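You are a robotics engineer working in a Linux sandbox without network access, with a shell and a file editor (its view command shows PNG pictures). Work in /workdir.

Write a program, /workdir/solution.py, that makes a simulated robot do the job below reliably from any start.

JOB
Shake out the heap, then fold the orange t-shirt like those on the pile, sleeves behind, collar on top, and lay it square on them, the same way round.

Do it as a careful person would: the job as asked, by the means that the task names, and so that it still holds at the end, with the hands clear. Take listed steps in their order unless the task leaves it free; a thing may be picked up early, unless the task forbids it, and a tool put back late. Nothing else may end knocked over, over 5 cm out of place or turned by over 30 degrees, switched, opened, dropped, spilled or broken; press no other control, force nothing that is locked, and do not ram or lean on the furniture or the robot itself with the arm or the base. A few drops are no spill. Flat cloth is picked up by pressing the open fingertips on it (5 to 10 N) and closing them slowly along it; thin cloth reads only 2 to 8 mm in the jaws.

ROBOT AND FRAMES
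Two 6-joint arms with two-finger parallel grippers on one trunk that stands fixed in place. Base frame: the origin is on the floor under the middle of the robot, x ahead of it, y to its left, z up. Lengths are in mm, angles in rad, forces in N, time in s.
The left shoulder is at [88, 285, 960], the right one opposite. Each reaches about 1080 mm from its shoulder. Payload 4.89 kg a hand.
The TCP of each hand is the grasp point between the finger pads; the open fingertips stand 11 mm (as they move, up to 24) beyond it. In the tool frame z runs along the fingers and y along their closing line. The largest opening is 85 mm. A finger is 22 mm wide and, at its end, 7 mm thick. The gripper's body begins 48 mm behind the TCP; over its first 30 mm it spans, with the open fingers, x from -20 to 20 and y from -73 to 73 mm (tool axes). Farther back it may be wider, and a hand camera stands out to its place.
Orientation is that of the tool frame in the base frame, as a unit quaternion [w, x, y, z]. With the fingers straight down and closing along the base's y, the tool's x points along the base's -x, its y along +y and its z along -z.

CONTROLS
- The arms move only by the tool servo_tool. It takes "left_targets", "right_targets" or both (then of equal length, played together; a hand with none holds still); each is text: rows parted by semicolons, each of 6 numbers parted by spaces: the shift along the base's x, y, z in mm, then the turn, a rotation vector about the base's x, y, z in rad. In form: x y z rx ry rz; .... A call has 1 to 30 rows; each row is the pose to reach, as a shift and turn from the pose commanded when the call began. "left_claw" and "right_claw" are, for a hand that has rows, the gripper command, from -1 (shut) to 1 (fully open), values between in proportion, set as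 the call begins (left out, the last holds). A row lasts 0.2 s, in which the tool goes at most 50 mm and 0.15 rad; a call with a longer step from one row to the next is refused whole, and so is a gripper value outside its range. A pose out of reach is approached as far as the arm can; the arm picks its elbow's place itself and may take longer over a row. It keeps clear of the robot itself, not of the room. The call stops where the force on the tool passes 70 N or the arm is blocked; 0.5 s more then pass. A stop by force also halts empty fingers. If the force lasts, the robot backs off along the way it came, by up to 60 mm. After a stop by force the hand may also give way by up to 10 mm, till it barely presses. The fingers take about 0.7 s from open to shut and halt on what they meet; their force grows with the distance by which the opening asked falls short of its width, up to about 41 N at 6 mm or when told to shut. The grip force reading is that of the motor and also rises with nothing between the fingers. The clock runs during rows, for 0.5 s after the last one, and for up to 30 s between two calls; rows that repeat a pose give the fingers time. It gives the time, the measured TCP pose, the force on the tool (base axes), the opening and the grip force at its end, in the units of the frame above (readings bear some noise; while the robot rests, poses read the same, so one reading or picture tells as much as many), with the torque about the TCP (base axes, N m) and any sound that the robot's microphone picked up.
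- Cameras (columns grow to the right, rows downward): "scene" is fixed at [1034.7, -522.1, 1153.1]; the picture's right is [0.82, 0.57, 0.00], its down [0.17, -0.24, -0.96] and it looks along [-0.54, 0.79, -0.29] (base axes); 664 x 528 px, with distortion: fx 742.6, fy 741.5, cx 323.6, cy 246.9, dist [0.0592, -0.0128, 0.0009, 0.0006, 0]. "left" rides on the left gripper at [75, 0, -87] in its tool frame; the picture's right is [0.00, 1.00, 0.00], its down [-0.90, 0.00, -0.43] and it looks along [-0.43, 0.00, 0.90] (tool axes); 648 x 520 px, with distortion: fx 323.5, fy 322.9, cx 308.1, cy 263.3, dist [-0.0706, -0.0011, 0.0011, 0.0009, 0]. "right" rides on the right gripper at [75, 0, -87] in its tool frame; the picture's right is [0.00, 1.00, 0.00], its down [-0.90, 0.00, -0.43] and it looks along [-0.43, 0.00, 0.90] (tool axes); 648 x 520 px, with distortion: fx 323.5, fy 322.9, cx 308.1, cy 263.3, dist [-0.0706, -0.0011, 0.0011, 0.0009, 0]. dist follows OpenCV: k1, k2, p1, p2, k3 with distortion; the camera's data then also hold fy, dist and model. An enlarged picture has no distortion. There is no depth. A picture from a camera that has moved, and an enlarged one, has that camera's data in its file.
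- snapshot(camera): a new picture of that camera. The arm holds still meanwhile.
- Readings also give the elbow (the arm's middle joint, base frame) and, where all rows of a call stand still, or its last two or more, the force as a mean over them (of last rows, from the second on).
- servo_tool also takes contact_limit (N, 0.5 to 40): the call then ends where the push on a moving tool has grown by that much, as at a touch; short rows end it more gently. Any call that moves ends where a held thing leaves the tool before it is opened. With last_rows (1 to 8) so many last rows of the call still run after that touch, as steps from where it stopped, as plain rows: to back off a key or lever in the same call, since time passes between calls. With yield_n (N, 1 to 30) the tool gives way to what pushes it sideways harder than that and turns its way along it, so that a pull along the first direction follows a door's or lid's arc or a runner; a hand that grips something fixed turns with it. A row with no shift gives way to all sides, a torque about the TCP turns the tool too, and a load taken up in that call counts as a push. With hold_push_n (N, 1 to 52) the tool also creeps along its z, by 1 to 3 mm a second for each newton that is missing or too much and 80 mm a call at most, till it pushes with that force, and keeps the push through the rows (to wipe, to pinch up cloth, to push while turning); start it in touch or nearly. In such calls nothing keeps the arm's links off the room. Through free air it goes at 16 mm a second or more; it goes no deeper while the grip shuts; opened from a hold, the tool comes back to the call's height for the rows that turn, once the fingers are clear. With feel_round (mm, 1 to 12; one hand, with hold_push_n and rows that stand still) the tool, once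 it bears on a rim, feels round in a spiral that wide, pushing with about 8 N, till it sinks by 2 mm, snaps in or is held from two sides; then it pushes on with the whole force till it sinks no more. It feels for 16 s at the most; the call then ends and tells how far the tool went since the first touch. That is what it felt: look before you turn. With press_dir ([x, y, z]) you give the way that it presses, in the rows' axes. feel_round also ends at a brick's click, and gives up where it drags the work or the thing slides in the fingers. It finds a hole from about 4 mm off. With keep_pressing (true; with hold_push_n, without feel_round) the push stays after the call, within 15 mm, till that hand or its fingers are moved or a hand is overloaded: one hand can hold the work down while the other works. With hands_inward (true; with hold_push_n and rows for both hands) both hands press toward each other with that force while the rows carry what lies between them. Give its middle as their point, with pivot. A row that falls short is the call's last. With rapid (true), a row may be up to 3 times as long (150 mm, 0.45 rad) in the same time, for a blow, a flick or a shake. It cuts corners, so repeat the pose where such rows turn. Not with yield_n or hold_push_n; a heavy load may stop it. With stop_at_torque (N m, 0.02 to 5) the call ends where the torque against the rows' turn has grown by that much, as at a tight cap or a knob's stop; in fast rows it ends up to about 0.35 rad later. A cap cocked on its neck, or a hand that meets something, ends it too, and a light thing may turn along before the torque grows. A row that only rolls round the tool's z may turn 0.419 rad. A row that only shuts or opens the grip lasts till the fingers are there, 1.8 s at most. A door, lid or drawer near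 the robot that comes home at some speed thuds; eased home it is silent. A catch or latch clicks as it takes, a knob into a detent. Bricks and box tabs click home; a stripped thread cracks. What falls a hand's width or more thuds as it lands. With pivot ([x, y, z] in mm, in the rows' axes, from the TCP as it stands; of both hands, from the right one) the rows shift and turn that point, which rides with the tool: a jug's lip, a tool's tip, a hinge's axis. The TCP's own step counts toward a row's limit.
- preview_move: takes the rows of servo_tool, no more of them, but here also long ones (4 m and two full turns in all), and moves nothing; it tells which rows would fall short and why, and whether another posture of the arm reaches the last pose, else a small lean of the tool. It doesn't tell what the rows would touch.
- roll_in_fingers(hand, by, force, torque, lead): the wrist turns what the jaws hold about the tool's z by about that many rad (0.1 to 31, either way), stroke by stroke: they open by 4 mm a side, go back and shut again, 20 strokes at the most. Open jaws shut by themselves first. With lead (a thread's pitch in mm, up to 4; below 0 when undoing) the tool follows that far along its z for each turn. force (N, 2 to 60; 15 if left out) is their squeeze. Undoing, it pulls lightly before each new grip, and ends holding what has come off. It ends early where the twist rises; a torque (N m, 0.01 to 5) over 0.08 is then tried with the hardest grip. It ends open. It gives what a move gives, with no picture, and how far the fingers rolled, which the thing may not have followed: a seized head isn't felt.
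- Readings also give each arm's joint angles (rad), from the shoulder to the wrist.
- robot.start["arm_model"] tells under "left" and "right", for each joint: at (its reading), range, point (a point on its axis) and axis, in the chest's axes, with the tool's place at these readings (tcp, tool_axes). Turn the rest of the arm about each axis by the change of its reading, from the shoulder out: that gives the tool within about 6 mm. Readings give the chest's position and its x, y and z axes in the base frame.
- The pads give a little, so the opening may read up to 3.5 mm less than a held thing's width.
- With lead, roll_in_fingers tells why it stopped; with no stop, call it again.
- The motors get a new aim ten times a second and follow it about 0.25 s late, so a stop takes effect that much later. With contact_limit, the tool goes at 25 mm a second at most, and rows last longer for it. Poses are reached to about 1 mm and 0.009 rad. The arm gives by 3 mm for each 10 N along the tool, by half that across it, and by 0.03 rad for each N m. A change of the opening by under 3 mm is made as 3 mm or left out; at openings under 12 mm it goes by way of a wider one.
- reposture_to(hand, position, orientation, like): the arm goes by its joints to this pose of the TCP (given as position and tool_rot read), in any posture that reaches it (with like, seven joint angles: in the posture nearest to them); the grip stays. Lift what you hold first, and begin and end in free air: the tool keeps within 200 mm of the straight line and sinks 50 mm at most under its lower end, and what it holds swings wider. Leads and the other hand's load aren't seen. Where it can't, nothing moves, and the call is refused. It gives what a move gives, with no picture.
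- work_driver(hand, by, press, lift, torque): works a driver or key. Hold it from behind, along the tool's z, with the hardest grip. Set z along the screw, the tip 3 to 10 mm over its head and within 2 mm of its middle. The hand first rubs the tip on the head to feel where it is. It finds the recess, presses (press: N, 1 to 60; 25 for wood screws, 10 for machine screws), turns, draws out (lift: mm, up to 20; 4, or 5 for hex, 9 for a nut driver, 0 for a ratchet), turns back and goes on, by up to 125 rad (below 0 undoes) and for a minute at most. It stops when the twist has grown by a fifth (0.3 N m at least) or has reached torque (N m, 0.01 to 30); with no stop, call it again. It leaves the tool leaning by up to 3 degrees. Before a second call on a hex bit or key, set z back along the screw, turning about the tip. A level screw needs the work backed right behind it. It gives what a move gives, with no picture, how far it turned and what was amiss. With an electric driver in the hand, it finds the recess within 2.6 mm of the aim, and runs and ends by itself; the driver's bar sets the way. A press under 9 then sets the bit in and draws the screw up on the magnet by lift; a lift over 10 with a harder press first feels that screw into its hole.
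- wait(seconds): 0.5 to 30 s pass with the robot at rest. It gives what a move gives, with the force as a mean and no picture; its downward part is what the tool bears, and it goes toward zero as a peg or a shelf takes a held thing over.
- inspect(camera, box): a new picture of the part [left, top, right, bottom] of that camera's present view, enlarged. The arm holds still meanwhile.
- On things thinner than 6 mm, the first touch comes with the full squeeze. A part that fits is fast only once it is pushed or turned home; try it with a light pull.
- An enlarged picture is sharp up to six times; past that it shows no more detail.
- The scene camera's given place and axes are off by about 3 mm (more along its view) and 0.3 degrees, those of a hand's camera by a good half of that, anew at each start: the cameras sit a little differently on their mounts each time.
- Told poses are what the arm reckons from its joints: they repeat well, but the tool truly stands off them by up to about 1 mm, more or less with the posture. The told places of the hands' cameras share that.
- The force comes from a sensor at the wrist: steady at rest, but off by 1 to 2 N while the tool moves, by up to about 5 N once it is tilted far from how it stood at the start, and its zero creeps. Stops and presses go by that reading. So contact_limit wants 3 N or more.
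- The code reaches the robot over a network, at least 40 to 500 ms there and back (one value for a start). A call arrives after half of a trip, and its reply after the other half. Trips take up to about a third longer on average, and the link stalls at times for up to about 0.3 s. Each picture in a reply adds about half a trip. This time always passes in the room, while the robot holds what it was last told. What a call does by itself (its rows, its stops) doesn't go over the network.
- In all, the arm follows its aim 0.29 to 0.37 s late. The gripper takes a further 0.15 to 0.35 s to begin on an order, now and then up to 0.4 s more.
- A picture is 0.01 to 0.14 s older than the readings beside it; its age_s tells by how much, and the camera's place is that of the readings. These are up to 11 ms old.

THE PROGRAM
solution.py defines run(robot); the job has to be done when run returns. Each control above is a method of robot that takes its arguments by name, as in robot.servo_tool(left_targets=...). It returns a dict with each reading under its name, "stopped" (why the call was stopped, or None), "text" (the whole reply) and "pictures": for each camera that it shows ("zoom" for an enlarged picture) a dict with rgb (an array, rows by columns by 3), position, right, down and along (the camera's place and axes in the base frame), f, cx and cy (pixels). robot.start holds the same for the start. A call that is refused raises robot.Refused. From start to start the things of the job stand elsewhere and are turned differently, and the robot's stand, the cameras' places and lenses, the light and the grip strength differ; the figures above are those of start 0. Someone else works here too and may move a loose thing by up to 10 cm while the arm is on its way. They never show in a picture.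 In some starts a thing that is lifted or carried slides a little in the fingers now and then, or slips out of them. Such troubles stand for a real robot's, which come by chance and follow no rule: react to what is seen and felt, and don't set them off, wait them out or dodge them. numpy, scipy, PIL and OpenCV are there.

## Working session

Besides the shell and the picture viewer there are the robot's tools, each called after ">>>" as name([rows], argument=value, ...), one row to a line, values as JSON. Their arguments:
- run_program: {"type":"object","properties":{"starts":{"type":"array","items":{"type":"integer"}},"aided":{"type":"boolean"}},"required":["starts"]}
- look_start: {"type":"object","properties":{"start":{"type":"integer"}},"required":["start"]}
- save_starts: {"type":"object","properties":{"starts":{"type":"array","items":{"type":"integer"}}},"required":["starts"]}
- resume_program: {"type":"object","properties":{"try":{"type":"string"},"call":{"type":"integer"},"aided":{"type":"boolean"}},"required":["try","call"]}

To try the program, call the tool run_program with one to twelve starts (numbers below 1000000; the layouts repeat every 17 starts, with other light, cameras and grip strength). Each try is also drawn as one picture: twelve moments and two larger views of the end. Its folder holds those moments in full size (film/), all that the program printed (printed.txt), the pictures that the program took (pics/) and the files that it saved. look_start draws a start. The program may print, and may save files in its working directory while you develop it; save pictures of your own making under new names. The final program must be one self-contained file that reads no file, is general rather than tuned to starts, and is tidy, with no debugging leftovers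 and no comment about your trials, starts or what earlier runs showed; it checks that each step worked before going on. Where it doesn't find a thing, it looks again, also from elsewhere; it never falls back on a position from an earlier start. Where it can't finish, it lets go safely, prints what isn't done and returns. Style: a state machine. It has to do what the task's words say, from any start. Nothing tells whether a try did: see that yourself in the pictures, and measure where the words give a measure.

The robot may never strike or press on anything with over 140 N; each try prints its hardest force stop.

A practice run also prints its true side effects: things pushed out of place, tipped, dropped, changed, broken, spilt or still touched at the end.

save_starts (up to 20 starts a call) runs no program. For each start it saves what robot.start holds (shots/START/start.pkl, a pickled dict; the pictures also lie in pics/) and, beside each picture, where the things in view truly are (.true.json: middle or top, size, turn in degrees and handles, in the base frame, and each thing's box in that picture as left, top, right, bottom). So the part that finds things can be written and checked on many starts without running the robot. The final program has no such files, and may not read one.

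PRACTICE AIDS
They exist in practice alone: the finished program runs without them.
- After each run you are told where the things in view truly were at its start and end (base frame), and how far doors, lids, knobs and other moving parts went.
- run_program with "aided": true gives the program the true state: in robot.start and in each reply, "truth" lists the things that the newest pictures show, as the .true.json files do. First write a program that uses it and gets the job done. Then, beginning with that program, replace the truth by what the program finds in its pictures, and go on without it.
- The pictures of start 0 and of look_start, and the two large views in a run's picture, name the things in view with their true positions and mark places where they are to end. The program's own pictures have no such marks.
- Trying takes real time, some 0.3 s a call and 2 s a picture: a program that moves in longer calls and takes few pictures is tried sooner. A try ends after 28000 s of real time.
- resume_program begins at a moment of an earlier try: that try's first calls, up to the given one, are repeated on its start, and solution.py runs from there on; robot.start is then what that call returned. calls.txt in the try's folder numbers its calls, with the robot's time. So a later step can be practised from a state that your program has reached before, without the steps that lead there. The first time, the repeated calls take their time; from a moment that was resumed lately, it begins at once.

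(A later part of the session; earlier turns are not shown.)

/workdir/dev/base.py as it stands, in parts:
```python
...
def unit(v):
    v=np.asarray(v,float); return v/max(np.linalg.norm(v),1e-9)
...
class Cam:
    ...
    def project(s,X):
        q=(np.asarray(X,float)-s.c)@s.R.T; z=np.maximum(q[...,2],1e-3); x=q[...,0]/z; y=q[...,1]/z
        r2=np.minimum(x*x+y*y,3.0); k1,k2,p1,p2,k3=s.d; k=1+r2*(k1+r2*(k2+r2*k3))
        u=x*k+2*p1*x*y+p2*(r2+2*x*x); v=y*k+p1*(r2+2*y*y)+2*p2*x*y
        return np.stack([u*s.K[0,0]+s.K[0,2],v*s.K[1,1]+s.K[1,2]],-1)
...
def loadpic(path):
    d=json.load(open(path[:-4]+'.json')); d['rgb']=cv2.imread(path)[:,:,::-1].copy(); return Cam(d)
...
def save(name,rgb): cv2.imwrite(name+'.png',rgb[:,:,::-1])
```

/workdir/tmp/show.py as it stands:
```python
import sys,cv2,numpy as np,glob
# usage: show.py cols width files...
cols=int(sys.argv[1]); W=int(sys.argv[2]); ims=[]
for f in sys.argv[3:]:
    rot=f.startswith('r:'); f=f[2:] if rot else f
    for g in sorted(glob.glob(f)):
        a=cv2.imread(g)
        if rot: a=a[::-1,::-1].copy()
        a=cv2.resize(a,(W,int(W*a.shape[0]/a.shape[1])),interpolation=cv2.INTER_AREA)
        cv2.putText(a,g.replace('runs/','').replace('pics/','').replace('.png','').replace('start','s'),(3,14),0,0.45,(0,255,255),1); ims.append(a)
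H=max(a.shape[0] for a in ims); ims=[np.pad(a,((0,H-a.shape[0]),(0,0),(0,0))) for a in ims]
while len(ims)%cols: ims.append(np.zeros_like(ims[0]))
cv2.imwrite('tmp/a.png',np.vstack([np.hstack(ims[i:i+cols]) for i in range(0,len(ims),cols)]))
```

>>> run_program(starts=[0,5,2,8,12,16,11,15], aided=true)

```text
start 0: the program ran to its end; ended at 68 s after 32 calls; force stops 0; side effects: none; picture: runs/004_start0/film.png
truly, at the start (base frame, mm): orange t-shirt middle [836.0, 146.0, 762.0], its own corners (two of the hem, then the upper outer ends) [[758.0, 130.0, 731.0], [829.0, 148.0, 731.0], [898.0, 55.0, 731.0], [771.0, 214.0, 731.0]], the middle of its top edge [922.0, 134.0, 735.0], 20% lying open; folded orange t-shirt middle [872.0, 374.0, 761.0], turned -88.0 degrees; folded orange t-shirt middle [883.0, 368.0, 740.0], turned -91.0 degrees
truly, at the end (base frame, mm): orange t-shirt middle [760.0, 152.0, 747.0], its own corners (two of the hem, then the upper outer ends) [[618.0, 156.0, 756.0], [795.0, 141.0, 734.0], [807.0, 123.0, 731.0], [767.0, 200.0, 731.0]], the middle of its top edge [907.0, 105.0, 741.0], 31% lying open; folded orange t-shirt middle [872.0, 374.0, 761.0], turned -88.0 degrees; folded orange t-shirt middle [883.0, 368.0, 740.0], turned -91.0 degrees
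-0.3, -0.3, -0.2] w40.0 R [640, -61, 1190] F[0.1, 0.6, 0.2] w84.8
   truth {'centre': [730, -8, 743], 'top_z': 776, 'own_corners': [[668, 18, 732], [710, -238, 733], [725, -137, 750], [720, 177, 736]], 'lies_open': 0.48, 'neck': [826, -5, 732]}
   truth {'centre': [730, -8, 743], 'top_z': 776, 'own_corners': [[668, 18, 732], [710, -238, 733], [725, -137, 750], [720, 177, 736]], 'lies_open': 0.48, 'neck': [826, -5, 732]}
(520, 648, 3) [[474.6   0.  303.9]
 [  0.  474.6 431.6]
 [  0.    0.    1. ]]
15 servo real 5/165 t 35.2  L [678, 13, 763] F[0.4, 0.2, 0.4] w40.0
16 servo real 9/174 t 36.9  L [678, 13, 756] F[-1.0, 1.0, 7.5] w40.4
17 servo real 14/187 t 38.6  L [680, 12, 758] F[0.6, -0.7, 6.8] w4.4
18 servo real 31/219 t 42.6  R [712, -225, 762] F[0.3, 0.4, 0.4] w40.4
19 servo real 15/234 t 44.2  R [711, -225, 754] F[-0.8, 0.2, 7.9] w40.8
20 servo real 18/253 t 46.2  R [712, -224, 756] F[0.8, 1.1, 6.7] w0.0
21 servo real 27/280 t 49.2  L [719, 101, 1166] F[1.4, -0.8, -0.9] w4.4 R [719, -101, 1167] F[-0.4, -0.4, -0.5] w0.0
22 servo real 19/299 t 52.3  L [720, 159, 1170] F[1.6, -1.5, -0.8] w4.4 R [720, -160, 1170] F[0.0, -0.1, 0.7] w0.0
D 311.0
23 servo real 6/305 t 53.3  L [721, 156, 1170] F[1.6, -1.0, -0.9] w4.4 R [720, -156, 1170] F[0.5, -0.4, 0.6] w0.0
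24 servo real 15/320 t 55.8  L [720, 155, 1170] F[1.8, -0.8, -1.2] w4.4 R [719, -156, 1170] F[0.1, -0.8, 0.1] w0.0
   truth {'centre': [743, 141, 1003], 'top_z': 1171, 'own_corners': [[719, 156, 1148], [694, 142, 932], [734, 114, 822], [691, 192, 918]], 'lies_open': 0.13, 'neck': [822, 76, 889]}
26 servo real 13/336 t 58.2  L [930, 156, 1020] F[2.4, -1.7, -1.0] w4.4 R [930, -155, 1020] F[-0.5, -1.0, 0.5] w0.0
27 servo real 20/356 t 61.8  L [621, 155, 775] F[1.9, -0.6, 0.5] w4.4 R [621, -156, 774] F[0.4, -0.6, 0.2] w0.0
28 servo real 9/365 t 63.6  L [621, 155, 774] F[1.4, -0.8, 0.3] w40.4 R [620, -156, 774] F[0.5, -0.5, 0.3] w40.0
29 servo real 4/369 t 64.8  L [621, 156, 834] F[1.0, -0.4, -0.3] w40.4 R [620, -156, 834] F[0.1, -0.6, 0.2] w40.0
30 servo real 2/371 t 67.5  L [520, 420, 1000] F[0.2, 0.1, -0.3] w40.4 R [640, -60, 1191] F[0.1, 0.2, 0.1] w84.8
   truth {'centre': [760, 152, 747], 'top_z': 779, 'own_corners': [[618, 156, 756], [795, 141, 734], [807, 123, 731], [767, 200, 731]], 'lies_open': 0.31, 'neck': [907, 105, 741]}
   truth {'centre': [760, 152, 747], 'top_z': 779, 'own_corners': [[618, 156, 756], [795, 141, 734], [807, 123, 731], [767, 200, 731]], 'lies_open': 0.31, 'neck': [907, 105, 741]}

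start 5: the program ran to its end; ended at 57 s after 28 calls; force stops 0; side effects: none; picture: runs/004_start5/film.png
truly, at the start (base frame, mm): orange t-shirt middle [792.0, 167.0, 762.0], its own corners (two of the hem, then the upper outer ends) [[713.0, 172.0, 731.0], [786.0, 171.0, 731.0], [829.0, 63.0, 731.0], [747.0, 250.0, 731.0]], the middle of its top edge [873.0, 134.0, 735.0], 21% lying open; folded orange t-shirt middle [861.0, 427.0, 761.0], turned -86.0 degrees; folded orange t-shirt middle [875.0, 422.0, 740.0], turned -88.0 degrees
truly, at the end (base frame, mm): orange t-shirt middle [689.0, 111.0, 743.0], its own corners (two of the hem, then the upper outer ends) [[622.0, 127.0, 738.0], [617.0, -110.0, 731.0], [889.0, 52.0, 743.0], [789.0, 215.0, 739.0]], the middle of its top edge [656.0, 101.0, 749.0], 41% lying open; folded orange t-shirt middle [861.0, 427.0, 761.0], turned -86.0 degrees; folded orange t-shirt middle [875.0, 422.0, 740.0], turned -88.0 degrees
 [753, -146, 733], [728, 180, 731]], 'lies_open': 0.4, 'neck': [726, -24, 742]}
   truth {'centre': [729, -2, 746], 'top_z': 780, 'own_corners': [[704, 5, 732], [632, -208, 733], [753, -146, 733], [728, 180, 731]], 'lies_open': 0.4, 'neck': [726, -24, 742]}
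(520, 648, 3) [[474.6   0.  303.9]
 [  0.  474.6 431.6]
 [  0.    0.    1. ]]
11 servo real 8/174 t 26.0  L [716, 2, 763] F[-0.4, -0.3, 0.6] w40.1
12 servo real 8/182 t 27.2  L [716, 2, 758] F[-1.7, 0.2, 9.2] w40.1
13 servo real 20/202 t 29.7  L [717, 1, 760] F[-0.8, -2.1, 16.0] w7.1
14 servo real 25/227 t 32.7  R [637, -197, 763] F[-0.3, -0.3, 0.5] w40.5
15 servo real 14/240 t 34.1  R [638, -197, 755] F[0.0, -0.6, 1.2] w40.5
16 servo real 15/256 t 35.9  R [638, -197, 756] F[-0.2, 0.6, 3.2] w2.4
17 servo real 32/287 t 38.9  L [718, 101, 1161] F[0.7, 0.5, 0.0] w6.8 R [720, -100, 1168] F[1.1, -0.3, 0.2] w2.4
18 servo real 24/312 t 41.2 stopped in row 2 (right hand): the force on the tool changed by as much as was asked; the commanded pose now lies on the row's line, as far along as the tool got L [719, 130, 1166] F[0.3, -2.4, 0.7] w6.8 R [720, -130, 1169] F[0.9, 3.1, 0.1] w2.4
D 252.10000000000002
19 servo real 11/323 t 42.3  L [720, 127, 1169] F[0.5, -1.3, 0.4] w6.8 R [720, -127, 1170] F[1.1, 1.1, 0.2] w2.4
20 servo real 19/342 t 44.7  L [719, 126, 1171] F[0.2, -0.6, 0.5] w6.8 R [719, -126, 1172] F[0.6, 1.6, 0.2] w2.4
   truth {'centre': [739, 97, 1078], 'top_z': 1168, 'own_corners': [[722, 126, 1138], [720, -125, 1146], [778, 46, 915], [734, 167, 940]], 'lies_open': 0.19, 'neck': [755, 99, 1158]}
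22 servo real 19/364 t 47.4  L [930, 126, 1018] F[0.8, 1.3, 1.2] w6.8 R [930, -126, 1019] F[1.7, 1.2, 0.8] w2.4
23 servo real 30/394 t 51.0  L [620, 126, 775] F[0.8, -2.2, 1.0] w6.8 R [620, -126, 775] F[1.3, 2.0, 0.7] w2.4
24 servo real 14/408 t 52.7  L [620, 126, 776] F[0.2, 0.1, 0.4] w39.4 R [620, -127, 775] F[1.2, -0.4, 0.6] w40.5
25 servo real 7/415 t 53.9  L [620, 126, 836] F[0.2, 0.4, 0.0] w39.4 R [620, -127, 835] F[1.3, -0.1, 0.0] w40.5
26 servo real 3/417 t 56.5  L [519, 420, 1000] F[-0.6, -0.4, -0.3] w39.4 R [640, -60, 1190] F[0.2, -0.1, 0.2] w85.3
   truth {'centre': [689, 111, 743], 'top_z': 780, 'own_corners': [[622, 127, 738], [617, -110, 731], [889, 52, 743], [789, 215, 739]], 'lies_open': 0.41, 'neck': [656, 101, 749]}
   truth {'centre': [689, 111, 743], 'top_z': 780, 'own_corners': [[622, 127, 738], [617, -110, 731], [889, 52, 743], [789, 215, 739]], 'lies_open': 0.41, 'neck': [656, 101, 749]}

start 2: the program ran to its end; ended at 67 s after 28 calls; force stops 0; side effects: none; picture: runs/004_start2/film.png
truly, at the start (base frame, mm): orange t-shirt middle [774.0, 120.0, 762.0], its own corners (two of the hem, then the upper outer ends) [[696.0, 136.0, 731.0], [769.0, 125.0, 731.0], [797.0, 12.0, 731.0], [740.0, 209.0, 731.0]], the middle of its top edge [850.0, 77.0, 735.0], 21% lying open; folded orange t-shirt middle [807.0, 433.0, 761.0], turned -72.0 degrees; folded orange t-shirt middle [821.0, 433.0, 740.0], turned -75.0 degrees
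truly, at the end (base frame, mm): orange t-shirt middle [727.0, 98.0, 743.0], its own corners (two of the hem, then the upper outer ends) [[627.0, 137.0, 753.0], [607.0, -110.0, 732.0], [910.0, 47.0, 733.0], [817.0, 117.0, 731.0]], the middle of its top edge [858.0, 130.0, 739.0], 42% lying open; folded orange t-shirt middle [807.0, 433.0, 761.0], turned -72.0 degrees; folded orange t-shirt middle [821.0, 433.0, 740.0], turned -75.0 degrees
], [752, -131, 737], [726, 184, 735]], 'lies_open': 0.48, 'neck': [833, -2, 751]}
   truth {'centre': [734, -2, 743], 'top_z': 778, 'own_corners': [[706, 9, 732], [711, -236, 732], [752, -131, 737], [726, 184, 735]], 'lies_open': 0.48, 'neck': [833, -2, 751]}
(520, 648, 3) [[474.6   0.  303.9]
 [  0.  474.6 431.6]
 [  0.    0.    1. ]]
11 servo real 4/210 t 32.1  L [718, 5, 763] F[-0.1, 0.5, -0.5] w40.0
12 servo real 7/217 t 33.6  L [718, 5, 755] F[0.7, 0.6, 4.7] w40.3
13 servo real 25/242 t 36.8  L [718, 4, 756] F[-1.7, -1.5, 10.8] w4.3
14 servo real 26/268 t 40.0  R [713, -224, 763] F[-0.2, 0.0, 0.5] w40.3
15 servo real 15/283 t 41.4  R [713, -224, 754] F[-1.4, -0.5, 7.1] w40.9
16 servo real 20/303 t 43.4  R [713, -223, 756] F[1.4, 1.7, 10.3] w2.3
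17 servo real 30/334 t 46.6  L [719, 101, 1164] F[-0.1, 0.8, -1.9] w4.3 R [719, -100, 1165] F[-0.6, -0.7, 0.4] w2.3
18 servo real 18/352 t 49.3 stopped in row 2 (left hand): the force on the tool changed by as much as was asked; the commanded pose now lies on the row's line, as far along as the tool got L [719, 133, 1168] F[0.2, -1.0, -1.7] w4.3 R [720, -134, 1167] F[-0.3, 2.1, 0.6] w2.3
D 258.1
19 servo real 9/361 t 50.5  L [720, 129, 1170] F[0.5, -0.6, -2.1] w4.3 R [720, -128, 1170] F[-0.6, 0.4, 0.4] w2.3
20 servo real 19/379 t 53.2  L [720, 129, 1170] F[-0.1, -1.0, -1.9] w4.3 R [720, -128, 1170] F[-0.7, 0.8, 0.3] w2.3
   truth {'centre': [739, 87, 1045], 'top_z': 1171, 'own_corners': [[722, 129, 1131], [727, -125, 1146], [781, 34, 894], [697, 135, 908]], 'lies_open': 0.19, 'neck': [778, 106, 930]}
22 servo real 17/400 t 56.0  L [930, 128, 1020] F[-0.7, 0.5, -2.1] w4.3 R [931, -129, 1020] F[-0.6, 0.0, 1.4] w2.3
23 servo real 24/424 t 59.8  L [620, 130, 775] F[0.3, -1.7, -0.6] w4.3 R [620, -129, 775] F[-0.3, 1.5, 1.0] w2.3
24 servo real 10/434 t 61.6  L [620, 129, 775] F[0.0, 0.8, -0.8] w40.3 R [620, -129, 775] F[-0.1, -0.5, 0.7] w40.3
25 servo real 5/439 t 63.0  L [620, 129, 834] F[0.7, 0.6, -1.0] w40.3 R [620, -130, 834] F[-0.3, -0.6, 0.6] w40.3
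26 servo real 2/440 t 65.8  L [520, 420, 1000] F[0.4, 0.1, 0.0] w40.3 R [640, -60, 1191] F[0.3, -0.8, 0.1] w85.3
   truth {'centre': [727, 98, 743], 'top_z': 774, 'own_corners': [[627, 137, 753], [607, -110, 732], [910, 47, 733], [817, 117, 731]], 'lies_open': 0.42, 'neck': [858, 130, 739]}
   truth {'centre': [727, 98, 743], 'top_z': 774, 'own_corners': [[627, 137, 753], [607, -110, 732], [910, 47, 733], [817, 117, 731]], 'lies_open': 0.42, 'neck': [858, 130, 739]}

start 8: the program ran to its end; ended at 56 s after 28 calls; force stops 0; side effects: none; picture: runs/004_start8/film.png
truly, at the start (base frame, mm): orange t-shirt middle [796.0, 36.0, 762.0], its own corners (two of the hem, then the upper outer ends) [[717.0, 45.0, 731.0], [790.0, 40.0, 731.0], [827.0, -70.0, 731.0], [755.0, 121.0, 731.0]], the middle of its top edge [874.0, -2.0, 735.0], 20% lying open; folded orange t-shirt middle [889.0, 365.0, 761.0], turned -80.0 degrees; folded orange t-shirt middle [902.0, 366.0, 740.0], turned -83.0 degrees
truly, at the end (base frame, mm): orange t-shirt middle [693.0, 104.0, 745.0], its own corners (two of the hem, then the upper outer ends) [[639.0, 123.0, 752.0], [613.0, -115.0, 735.0], [860.0, 28.0, 745.0], [809.0, 201.0, 746.0]], the middle of its top edge [627.0, 112.0, 775.0], 35% lying open; folded orange t-shirt middle [889.0, 365.0, 761.0], turned -80.0 degrees
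], [752, -113, 734], [724, 174, 737]], 'lies_open': 0.41, 'neck': [738, -21, 764]}
   truth {'centre': [729, 1, 745], 'top_z': 778, 'own_corners': [[740, -2, 732], [654, -209, 732], [752, -113, 734], [724, 174, 737]], 'lies_open': 0.41, 'neck': [738, -21, 764]}
(520, 648, 3) [[474.6   0.  303.9]
 [  0.  474.6 431.6]
 [  0.    0.    1. ]]
11 servo real 7/144 t 23.8  L [728, 1, 763] F[-0.1, -1.0, 1.7] w39.7
12 servo real 8/151 t 24.9  L [730, 2, 757] F[-2.1, 1.9, 14.9] w41.2
13 servo real 18/170 t 27.3  L [731, 0, 759] F[2.4, 2.3, 27.6] w6.5
14 servo real 26/196 t 30.2  R [659, -198, 762] F[-0.1, -0.1, 0.1] w40.3
15 servo real 11/207 t 31.4  R [658, -196, 754] F[-1.1, 0.3, 8.8] w40.9
16 servo real 18/225 t 33.1  R [659, -197, 756] F[-0.6, 3.3, 15.6] w1.9
17 servo real 28/254 t 36.2  L [716, 101, 1155] F[-0.2, -0.9, 0.7] w5.9 R [719, -102, 1162] F[0.2, 1.6, 0.9] w1.9
18 servo real 19/272 t 38.7 stopped in row 2 (left hand): the force on the tool changed by as much as was asked; the commanded pose now lies on the row's line, as far along as the tool got L [718, 135, 1164] F[-0.5, -3.7, 1.1] w5.9 R [720, -136, 1167] F[-0.1, 4.6, 0.9] w1.9
D 262.9
19 servo real 7/279 t 39.6  L [720, 132, 1169] F[-0.5, -2.3, 0.3] w5.9 R [720, -132, 1169] F[-0.1, 3.6, 0.7] w1.9
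20 servo real 18/297 t 41.9  L [720, 132, 1170] F[-1.2, -2.2, 0.7] w5.9 R [719, -132, 1170] F[0.2, 3.2, 0.4] w1.9
   truth {'centre': [739, 93, 1080], 'top_z': 1173, 'own_corners': [[738, 121, 1146], [723, -130, 1144], [767, 20, 950], [757, 164, 945]], 'lies_open': 0.19, 'neck': [731, 123, 1167]}
22 servo real 22/320 t 45.0  L [931, 132, 1019] F[-0.5, -2.6, 1.6] w5.9 R [931, -132, 1020] F[0.2, 4.1, 1.2] w1.9
23 servo real 24/345 t 48.5  L [619, 132, 776] F[0.3, -2.6, 1.8] w5.9 R [620, -131, 775] F[-0.3, 3.8, 0.6] w1.9
24 servo real 15/360 t 51.1  L [619, 132, 776] F[-0.5, -0.2, 1.2] w39.7 R [619, -132, 774] F[0.2, 1.0, 0.7] w40.0
25 servo real 5/365 t 52.2  L [619, 132, 835] F[-0.8, -0.3, 0.7] w40.0 R [619, -132, 834] F[0.1, 0.9, 0.4] w40.0
26 servo real 4/369 t 55.6  L [520, 420, 1000] F[-0.4, -0.1, -0.2] w40.0 R [642, -60, 1190] F[0.1, 0.0, 0.0] w85.2
   truth {'centre': [693, 104, 745], 'top_z': 795, 'own_corners': [[639, 123, 752], [613, -115, 735], [860, 28, 745], [809, 201, 746]], 'lies_open': 0.35, 'neck': [627, 112, 775]}
   truth {'centre': [693, 104, 745], 'top_z': 795, 'own_corners': [[639, 123, 752], [613, -115, 735], [860, 28, 745], [809, 201, 746]], 'lies_open': 0.35, 'neck': [627, 112, 775]}

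start 12: the program ran to its end; ended at 65 s after 32 calls; force stops 0; side effects: none; picture: runs/004_start12/film.png
truly, at the start (base frame, mm): orange t-shirt middle [814.0, 114.0, 762.0], its own corners (two of the hem, then the upper outer ends) [[737.0, 131.0, 731.0], [809.0, 119.0, 731.0], [835.0, 6.0, 731.0], [782.0, 203.0, 731.0]], the middle of its top edge [889.0, 69.0, 735.0], 20% lying open; folded orange t-shirt middle [752.0, 379.0, 761.0], turned -98.0 degrees; folded orange t-shirt middle [761.0, 364.0, 740.0], turned -101.0 degrees
truly, at the end (base frame, mm): orange t-shirt middle [695.0, 56.0, 738.0], its own corners (two of the hem, then the upper outer ends) [[755.0, 22.0, 732.0], [611.0, -204.0, 734.0], [902.0, -33.0, 739.0], [624.0, 230.0, 733.0]], the middle of its top edge [774.0, 107.0, 747.0], 56% lying open; folded orange t-shirt middle [752.0, 379.0, 761.0], turned -98.0 degrees; folded orange t-shirt middle [761.0, 364.0, 740.0], turned -101.0 degrees
 178, 731]], 'lies_open': 0.41, 'neck': [798, -14, 760]}
   truth {'centre': [731, -3, 746], 'top_z': 778, 'own_corners': [[686, -23, 732], [721, -233, 732], [749, -126, 738], [726, 178, 731]], 'lies_open': 0.41, 'neck': [798, -14, 760]}
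(520, 648, 3) [[474.6   0.  303.9]
 [  0.  474.6 431.6]
 [  0.    0.    1. ]]
15 servo real 4/178 t 32.4  L [726, 166, 763] F[0.3, -0.4, -0.1] w40.8
16 servo real 12/190 t 34.8  L [726, 166, 756] F[-1.6, 0.1, 8.1] w40.8
17 servo real 14/204 t 36.9  L [726, 165, 758] F[0.4, -1.6, 6.3] w5.2
18 servo real 28/232 t 40.7  R [722, -220, 763] F[0.0, 0.0, -0.2] w40.0
19 servo real 13/245 t 42.3  R [722, -220, 753] F[-0.9, -0.1, 4.7] w40.5
20 servo real 19/263 t 44.2  R [722, -219, 755] F[-1.0, 1.5, 7.4] w2.5
21 servo real 26/289 t 47.1  L [720, 194, 1166] F[-0.1, -0.9, 0.6] w5.2 R [720, -194, 1166] F[0.0, 1.7, -1.6] w2.5
22 servo real 19/308 t 49.3 stopped in row 2 (right hand): the force on the tool changed by as much as was asked; the commanded pose now lies on the row's line, as far along as the tool got L [719, 223, 1168] F[0.5, -3.4, 1.2] w5.2 R [719, -223, 1168] F[-0.3, 4.0, -0.9] w2.5
D 437.70000000000005
23 servo real 6/315 t 50.2  L [720, 218, 1171] F[0.5, -2.7, 1.1] w5.2 R [721, -219, 1169] F[-0.3, 2.9, -1.6] w2.5
24 servo real 17/331 t 52.5  L [720, 219, 1171] F[0.2, -2.7, 1.3] w5.2 R [720, -218, 1170] F[-0.4, 2.8, -1.9] w2.5
   truth {'centre': [743, 52, 1088], 'top_z': 1190, 'own_corners': [[706, 14, 978], [726, -217, 1155], [771, -24, 898], [727, 217, 1149]], 'lies_open': 0.24, 'neck': [807, 116, 1054]}
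26 servo real 15/349 t 54.8  L [930, 219, 1020] F[-0.1, -2.9, 3.2] w5.2 R [931, -219, 1020] F[-1.4, 3.2, -2.0] w2.5
27 servo real 25/373 t 58.3  L [620, 219, 775] F[0.6, -2.7, 1.4] w5.2 R [619, -219, 775] F[-0.1, 3.3, -0.8] w2.5
28 servo real 12/385 t 60.0  L [620, 219, 775] F[0.5, -0.6, 1.6] w40.5 R [620, -220, 776] F[0.3, 0.7, -0.9] w40.5
29 servo real 6/390 t 61.2  L [620, 219, 834] F[0.2, -0.5, 0.5] w40.5 R [619, -220, 834] F[-0.4, 0.7, -1.0] w40.5
30 servo real 3/394 t 64.6  L [520, 420, 1000] F[0.3, -0.6, -0.4] w40.5 R [641, -60, 1191] F[-0.4, 0.4, -0.2] w84.8
   truth {'centre': [695, 56, 738], 'top_z': 771, 'own_corners': [[755, 22, 732], [611, -204, 734], [902, -33, 739], [624, 230, 733]], 'lies_open': 0.56, 'neck': [774, 107, 747]}
   truth {'centre': [695, 56, 738], 'top_z': 771, 'own_corners': [[755, 22, 732], [611, -204, 734], [902, -33, 739], [624, 230, 733]], 'lies_open': 0.56, 'neck': [774, 107, 747]}

start 16: the program ran to its end; ended at 68 s after 28 calls; force stops 0; side effects: none; picture: runs/004_start16/film.png
truly, at the start (base frame, mm): orange t-shirt middle [765.0, 200.0, 762.0], its own corners (two of the hem, then the upper outer ends) [[690.0, 228.0, 731.0], [760.0, 206.0, 731.0], [770.0, 90.0, 731.0], [746.0, 293.0, 731.0]], the middle of its top edge [832.0, 145.0, 735.0], 20% lying open; folded orange t-shirt middle [772.0, 463.0, 761.0], turned -72.0 degrees; folded orange t-shirt middle [785.0, 463.0, 740.0], turned -74.0 degrees
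truly, at the end (base frame, mm): orange t-shirt middle [699.0, 63.0, 737.0], its own corners (two of the hem, then the upper outer ends) [[753.0, 24.0, 732.0], [607.0, -196.0, 732.0], [908.0, -42.0, 733.0], [625.0, 228.0, 743.0]], the middle of its top edge [808.0, 192.0, 736.0], 62% lying open; folded orange t-shirt middle [772.0, 463.0, 761.0], turned -72.0 degrees; folded orange t-shirt middle [785.0, 463.0, 740.0], turned -74.0 degrees
, 180, 731]], 'lies_open': 0.47, 'neck': [831, 7, 732]}
   truth {'centre': [724, -6, 743], 'top_z': 771, 'own_corners': [[710, -22, 732], [692, -236, 732], [732, -144, 733], [720, 180, 731]], 'lies_open': 0.47, 'neck': [831, 7, 732]}
(520, 648, 3) [[474.6   0.  303.9]
 [  0.  474.6 431.6]
 [  0.    0.    1. ]]
11 servo real 9/208 t 33.0  L [720, 169, 763] F[0.1, 0.3, 0.8] w40.3
12 servo real 8/216 t 34.4  L [720, 168, 756] F[-1.4, 0.6, 8.0] w41.3
13 servo real 16/232 t 36.4  L [721, 167, 758] F[-1.1, -2.7, 14.8] w5.6
14 servo real 40/272 t 40.5  R [694, -222, 762] F[-0.5, 0.1, 0.7] w40.3
15 servo real 15/286 t 41.8  R [693, -224, 754] F[-0.4, 0.0, 3.9] w40.8
16 servo real 23/309 t 43.9  R [694, -224, 755] F[-1.3, 1.0, 7.0] w3.2
17 servo real 28/337 t 47.1  L [719, 198, 1162] F[-0.8, -0.3, -1.0] w5.1 R [720, -197, 1167] F[-0.3, -0.4, -0.2] w3.2
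18 servo real 16/354 t 49.5 stopped in row 2 (right hand): the force on the tool changed by as much as was asked; the commanded pose now lies on the row's line, as far along as the tool got L [720, 224, 1167] F[-0.2, -2.9, -0.1] w5.1 R [720, -224, 1168] F[-0.7, 2.4, 0.3] w3.2
D 440.20000000000005
19 servo real 7/361 t 50.7  L [720, 220, 1170] F[-0.7, -2.3, -0.8] w5.1 R [720, -220, 1170] F[-0.6, 1.5, -0.1] w3.2
20 servo real 19/381 t 53.3  L [719, 220, 1170] F[-0.5, -1.7, -0.7] w5.1 R [720, -220, 1170] F[-0.5, 1.4, -0.1] w3.2
   truth {'centre': [742, 51, 1082], 'top_z': 1183, 'own_corners': [[688, 11, 975], [730, -217, 1148], [755, -37, 888], [725, 219, 1147]], 'lies_open': 0.25, 'neck': [785, 176, 1017]}
22 servo real 20/406 t 56.5  L [931, 220, 1020] F[-1.0, -0.9, -0.4] w5.1 R [930, -220, 1020] F[-0.6, 1.4, 0.3] w3.2
23 servo real 21/427 t 60.3  L [620, 220, 775] F[0.4, -2.3, 0.1] w5.1 R [620, -220, 775] F[0.1, 2.0, 1.3] w3.2
24 servo real 9/436 t 62.3  L [620, 220, 775] F[0.2, 0.2, 0.0] w40.3 R [620, -220, 775] F[0.2, -0.1, 1.0] w40.0
25 servo real 4/441 t 63.6  L [620, 221, 834] F[-0.5, -0.1, -0.8] w40.3 R [620, -220, 835] F[-0.4, -0.5, 0.3] w40.0
26 servo real 2/442 t 66.4  L [520, 420, 1000] F[0.3, -0.1, 0.0] w40.3 R [639, -60, 1190] F[-0.8, -0.4, 0.6] w85.1
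   truth {'centre': [699, 63, 737], 'top_z': 775, 'own_corners': [[753, 24, 732], [607, -196, 732], [908, -42, 733], [625, 228, 743]], 'lies_open': 0.62, 'neck': [808, 192, 736]}
   truth {'centre': [699, 63, 737], 'top_z': 775, 'own_corners': [[753, 24, 732], [607, -196, 732], [908, -42, 733], [625, 228, 743]], 'lies_open': 0.62, 'neck': [808, 192, 736]}

start 11: the program ran to its end; ended at 61 s after 28 calls; force stops 0; side effects: none; picture: runs/004_start11/film.png
truly, at the start (base frame, mm): orange t-shirt middle [825.0, 198.0, 762.0], its own corners (two of the hem, then the upper outer ends) [[748.0, 178.0, 731.0], [818.0, 200.0, 731.0], [893.0, 111.0, 731.0], [756.0, 262.0, 731.0]], the middle of its top edge [912.0, 192.0, 735.0], 21% lying open; folded orange t-shirt middle [869.0, 441.0, 761.0], turned -65.0 degrees
truly, at the end (base frame, mm): orange t-shirt middle [702.0, 51.0, 736.0], its own corners (two of the hem, then the upper outer ends) [[763.0, 28.0, 732.0], [619.0, -215.0, 733.0], [905.0, -44.0, 744.0], [613.0, 232.0, 738.0]], the middle of its top edge [816.0, 185.0, 732.0], 64% lying open; folded orange t-shirt middle [869.0, 441.0, 761.0], turned -65.0 degrees; folded orange t-shirt middle [881.0, 436.0, 740.0], turned -68.0 degrees
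-137, 750], [724, 180, 735]], 'lies_open': 0.42, 'neck': [815, 19, 739]}
   truth {'centre': [726, -4, 745], 'top_z': 778, 'own_corners': [[699, 11, 737], [677, -232, 732], [707, -137, 750], [724, 180, 735]], 'lies_open': 0.42, 'neck': [815, 19, 739]}
(520, 648, 3) [[474.6   0.  303.9]
 [  0.  474.6 431.6]
 [  0.    0.    1. ]]
11 servo real 6/178 t 26.3  L [725, 168, 763] F[-0.2, 0.4, 0.3] w40.5
12 servo real 8/186 t 27.7  L [725, 167, 755] F[-3.1, -0.1, 14.3] w41.7
13 servo real 23/208 t 31.4  L [726, 166, 757] F[-2.0, -2.9, 27.7] w6.0
14 servo real 30/238 t 34.5  R [681, -220, 762] F[-0.2, 0.2, 0.4] w40.8
15 servo real 12/250 t 35.8  R [680, -219, 754] F[-0.7, 1.3, 12.6] w42.0
16 servo real 19/269 t 37.7  R [681, -219, 756] F[-1.8, 5.5, 24.3] w2.4
17 servo real 26/295 t 40.8  L [718, 198, 1155] F[0.0, 0.6, -1.0] w5.6 R [718, -198, 1157] F[0.2, 0.4, -0.3] w2.4
18 servo real 25/320 t 43.5 stopped in row 2 (left hand): the force on the tool changed by as much as was asked; the commanded pose now lies on the row's line, as far along as the tool got L [719, 231, 1165] F[0.5, -2.6, -0.5] w5.6 R [719, -232, 1166] F[-0.3, 3.6, -0.2] w2.4
D 455.0
19 servo real 8/329 t 44.6  L [720, 228, 1170] F[0.5, -1.2, -0.6] w5.6 R [720, -228, 1169] F[-0.6, 2.2, -0.2] w2.4
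20 servo real 21/350 t 47.1  L [719, 228, 1170] F[0.0, -2.1, -0.8] w5.6 R [720, -228, 1170] F[-0.2, 2.5, -0.3] w2.4
   truth {'centre': [745, 56, 1082], 'top_z': 1180, 'own_corners': [[698, 21, 977], [731, -222, 1149], [785, -44, 900], [729, 224, 1146]], 'lies_open': 0.25, 'neck': [769, 184, 995]}
22 servo real 24/379 t 49.9  L [930, 227, 1019] F[1.4, -0.6, -0.5] w5.6 R [930, -227, 1020] F[-0.6, 1.7, -0.1] w2.4
23 servo real 32/411 t 53.6  L [620, 227, 775] F[1.0, -2.2, 0.0] w5.6 R [620, -228, 774] F[0.5, 2.9, 0.4] w2.4
24 servo real 13/424 t 55.6  L [620, 228, 775] F[0.4, 0.2, -0.9] w40.5 R [620, -228, 775] F[0.3, 0.3, 0.5] w40.5
25 servo real 7/431 t 57.0  L [620, 228, 835] F[-0.2, -0.1, 0.4] w40.5 R [620, -228, 834] F[0.4, 0.2, -0.2] w40.5
26 servo real 2/433 t 60.0  L [520, 420, 1000] F[-0.4, 0.6, 0.1] w40.5 R [640, -60, 1190] F[-0.5, -0.1, 0.2] w85.2
   truth {'centre': [702, 51, 736], 'top_z': 766, 'own_corners': [[763, 28, 732], [619, -215, 733], [905, -44, 744], [613, 232, 738]], 'lies_open': 0.64, 'neck': [816, 185, 732]}
   truth {'centre': [702, 51, 736], 'top_z': 766, 'own_corners': [[763, 28, 732], [619, -215, 733], [905, -44, 744], [613, 232, 738]], 'lies_open': 0.64, 'neck': [816, 185, 732]}

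start 15: the program ran to its end; ended at 58 s after 28 calls; force stops 0; side effects: none; picture: runs/004_start15/film.png
truly, at the start (base frame, mm): orange t-shirt middle [824.0, 155.0, 762.0], its own corners (two of the hem, then the upper outer ends) [[748.0, 133.0, 731.0], [817.0, 157.0, 731.0], [894.0, 69.0, 731.0], [753.0, 218.0, 731.0]], the middle of its top edge [911.0, 151.0, 735.0], 20% lying open; folded orange t-shirt middle [850.0, 516.0, 761.0], turned -76.0 degrees; folded orange t-shirt middle [863.0, 518.0, 740.0], turned -78.0 degrees
truly, at the end (base frame, mm): orange t-shirt middle [705.0, 61.0, 737.0], its own corners (two of the hem, then the upper outer ends) [[754.0, 25.0, 731.0], [610.0, -196.0, 732.0], [910.0, -55.0, 735.0], [624.0, 236.0, 747.0]], the middle of its top edge [823.0, 185.0, 732.0], 66% lying open; folded orange t-shirt middle [850.0, 516.0, 761.0], turned -76.0 degrees; folded orange t-shirt middle [863.0, 518.0, 740.0], turned -78.0 degrees
, 732], [720, 177, 736]], 'lies_open': 0.43, 'neck': [806, -7, 732]}
   truth {'centre': [729, -10, 745], 'top_z': 785, 'own_corners': [[722, -12, 736], [684, -234, 732], [731, -149, 732], [720, 177, 736]], 'lies_open': 0.43, 'neck': [806, -7, 732]}
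(520, 648, 3) [[474.6   0.  303.9]
 [  0.  474.6 431.6]
 [  0.    0.    1. ]]
11 servo real 4/179 t 26.7  L [721, 165, 763] F[-0.3, -0.7, 0.8] w39.7
12 servo real 8/186 t 27.8  L [721, 165, 755] F[-2.3, -0.4, 12.1] w40.8
13 servo real 20/206 t 30.4  L [722, 164, 757] F[-1.6, -3.8, 22.4] w7.6
14 servo real 31/237 t 34.2  R [687, -222, 761] F[0.2, 0.1, 0.0] w40.5
15 servo real 9/246 t 35.3  R [688, -222, 754] F[-1.8, -0.4, 7.9] w40.8
16 servo real 15/261 t 37.1  R [687, -221, 756] F[0.5, 1.8, 15.8] w2.7
17 servo real 25/286 t 40.0  L [719, 197, 1158] F[0.0, 0.5, -0.3] w6.5 R [719, -196, 1161] F[0.6, 0.0, -1.3] w2.7
18 servo real 19/305 t 42.4 stopped in row 2 (right hand): the force on the tool changed by as much as was asked; the commanded pose now lies on the row's line, as far along as the tool got L [718, 227, 1166] F[0.1, -1.6, -0.2] w6.5 R [720, -226, 1166] F[0.7, 2.4, -1.7] w2.7
D 445.8
19 servo real 10/315 t 43.3  L [721, 223, 1168] F[-0.3, -0.9, -0.1] w6.5 R [720, -223, 1170] F[0.3, 1.5, -2.1] w2.7
20 servo real 20/335 t 45.6  L [721, 223, 1170] F[-1.0, -1.2, 0.0] w6.5 R [719, -224, 1171] F[0.4, 1.9, -1.0] w2.7
   truth {'centre': [748, 51, 1078], 'top_z': 1180, 'own_corners': [[712, 12, 981], [733, -218, 1149], [782, -53, 886], [724, 223, 1149]], 'lies_open': 0.23, 'neck': [763, 179, 992]}
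22 servo real 17/355 t 48.1  L [930, 223, 1018] F[-0.3, -0.6, 0.3] w6.5 R [931, -222, 1018] F[0.7, 0.7, -3.1] w2.7
23 servo real 29/384 t 51.6  L [619, 223, 776] F[-0.3, -1.3, 0.8] w6.5 R [619, -223, 775] F[0.6, 1.9, -0.9] w2.7
24 servo real 14/397 t 53.4  L [620, 223, 776] F[-0.3, 0.8, 0.4] w40.5 R [619, -223, 776] F[0.6, -0.3, -0.4] w40.0
25 servo real 6/403 t 54.5  L [620, 223, 835] F[-0.1, 0.8, 0.3] w40.5 R [620, -223, 836] F[0.4, 0.2, -1.6] w39.7
26 servo real 3/407 t 57.1  L [520, 420, 1000] F[-0.5, -0.3, 0.0] w40.5 R [639, -61, 1191] F[-0.3, -1.0, -0.6] w85.3
   truth {'centre': [705, 61, 737], 'top_z': 778, 'own_corners': [[754, 25, 731], [610, -196, 732], [910, -55, 735], [624, 236, 747]], 'lies_open': 0.66, 'neck': [823, 185, 732]}
   truth {'centre': [705, 61, 737], 'top_z': 778, 'own_corners': [[754, 25, 731], [610, -196, 732], [910, -55, 735], [624, 236, 747]], 'lies_open': 0.66, 'neck': [823, 185, 732]}
```

```bash
cd /workdir; head -5 runs/004_start0/printed.txt;  head -5 runs/004_start12/printed.txt; python3 tmp/show.py 4 450 'runs/004_start*/o1.png' 'runs/004_start*/o3.png'
```

```text
1 servo real 2/2 t 2.4  R [650, -250, 765] F[0.4, 0.3, 0.0] w0.0
2 servo real 2/4 t 4.0 stopped in row 1 (right hand): the force on the tool changed by as much as was asked; the commanded pose now lies on the row's line, as far along as the tool got R [650, -250, 754] F[0.9, 0.2, 0.6] w0.0
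3 servo real 2/6 t 5.4  R [650, -250, 754] F[0.4, 0.4, 0.5] w0.0
4 servo real 3/9 t 7.8  R [520, -420, 1000] F[0.0, 0.8, 0.2] w0.0
5 servo real 9/18 t 10.8  L [774, 210, 762] F[0.1, 0.0, 0.8] w40.4
1 servo real 2/2 t 2.1  R [650, -250, 765] F[0.1, 0.4, 0.0] w85.2
2 servo real 2/4 t 4.1 stopped in row 1 (right hand): the force on the tool changed by as much as was asked; the commanded pose now lies on the row's line, as far along as the tool got R [650, -250, 740] F[-0.4, 0.9, 1.5] w85.2
3 servo real 1/5 t 5.5  R [650, -250, 740] F[-0.4, -0.1, -0.2] w85.2
4 servo real 3/8 t 7.8  R [520, -420, 1000] F[-0.2, 0.1, -0.5] w85.2
5 servo real 8/16 t 10.5  L [784, 198, 763] F[0.4, -0.2, 0.6] w40.5
```

View /workdir/tmp/a.png

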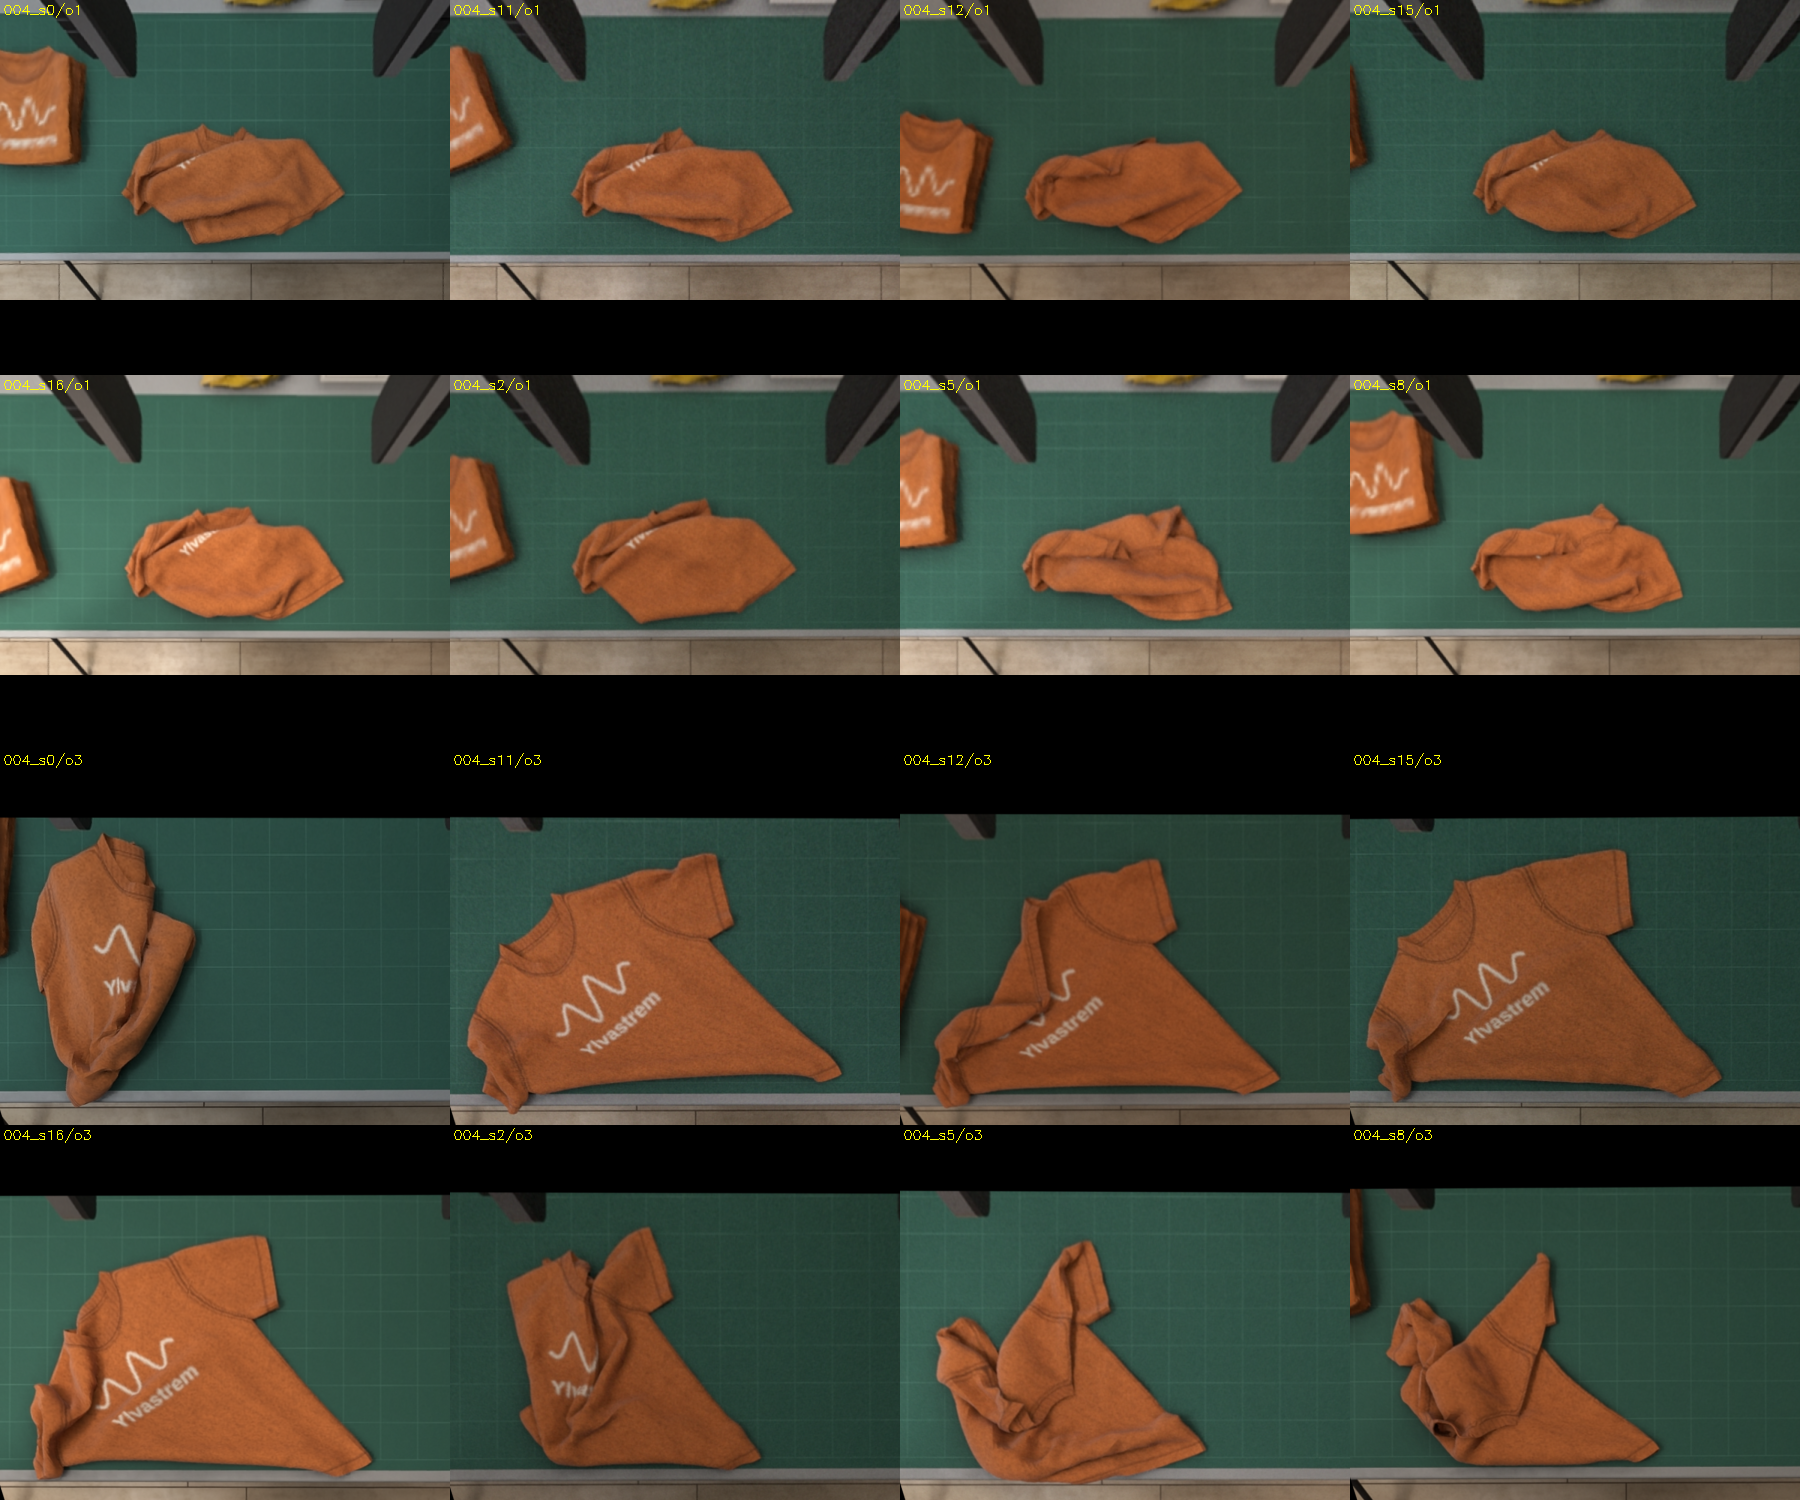

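```bash
cd /workdir; ls runs/004_start11/pics | tr '\n' ' '; cat > tmp/t1.py <<'E'
import sys; sys.path.insert(0,'dev')
from base import *
import glob
c=loadpic(sorted(glob.glob('runs/004_start11/pics/*zoom*.png'))[-1])
# shirt frame from the two neck ends
px=lambda u,v:np.array([1050-(v-750)*4/3,300-(u-450)*4/3])
a,b=px(501,945),px(553,895); o=(a+b)/2; e=unit(b-a); e=Rot.from_rotvec([0,0,0.0]).apply([*e,0])[:2]; d=np.array([e[1],-e[0]])
U,V=np.meshgrid(np.arange(-280,280,0.6),np.arange(-30,470,0.6))
X=o+U[...,None]*e+V[...,None]*d
uv=c.project(np.dstack([X,np.full(U.shape,734)])).astype(np.float32)
im=cv2.remap(c.rgb,uv[...,0],uv[...,1],cv2.INTER_CUBIC).copy()
for k in range(-250,300,50): cv2.line(im,(int((k+280)/0.6),0),(int((k+280)/0.6),900),(255,255,0),1); cv2.putText(im,str(k),(int((k+280)/0.6),12),0,0.4,(255,255,255))
for k in range(0,500,50): cv2.line(im,(0,int((k+30)/0.6)),(1000,int((k+30)/0.6)),(255,255,0),1); cv2.putText(im,str(k),(0,int((k+30)/0.6)),0,0.4,(255,255,255))
save('tmp/a',im)
E
python3 tmp/t1.py
```

```text
000_left.json 000_left.png 000_right.json 000_right.png 000_scene.json 000_scene.png 012_right.json 012_right.png 013_zoom.json 013_zoom.png 028_scene.json 028_scene.png 036_right.json 036_right.png 037_zoom.json 037_zoom.png 
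```

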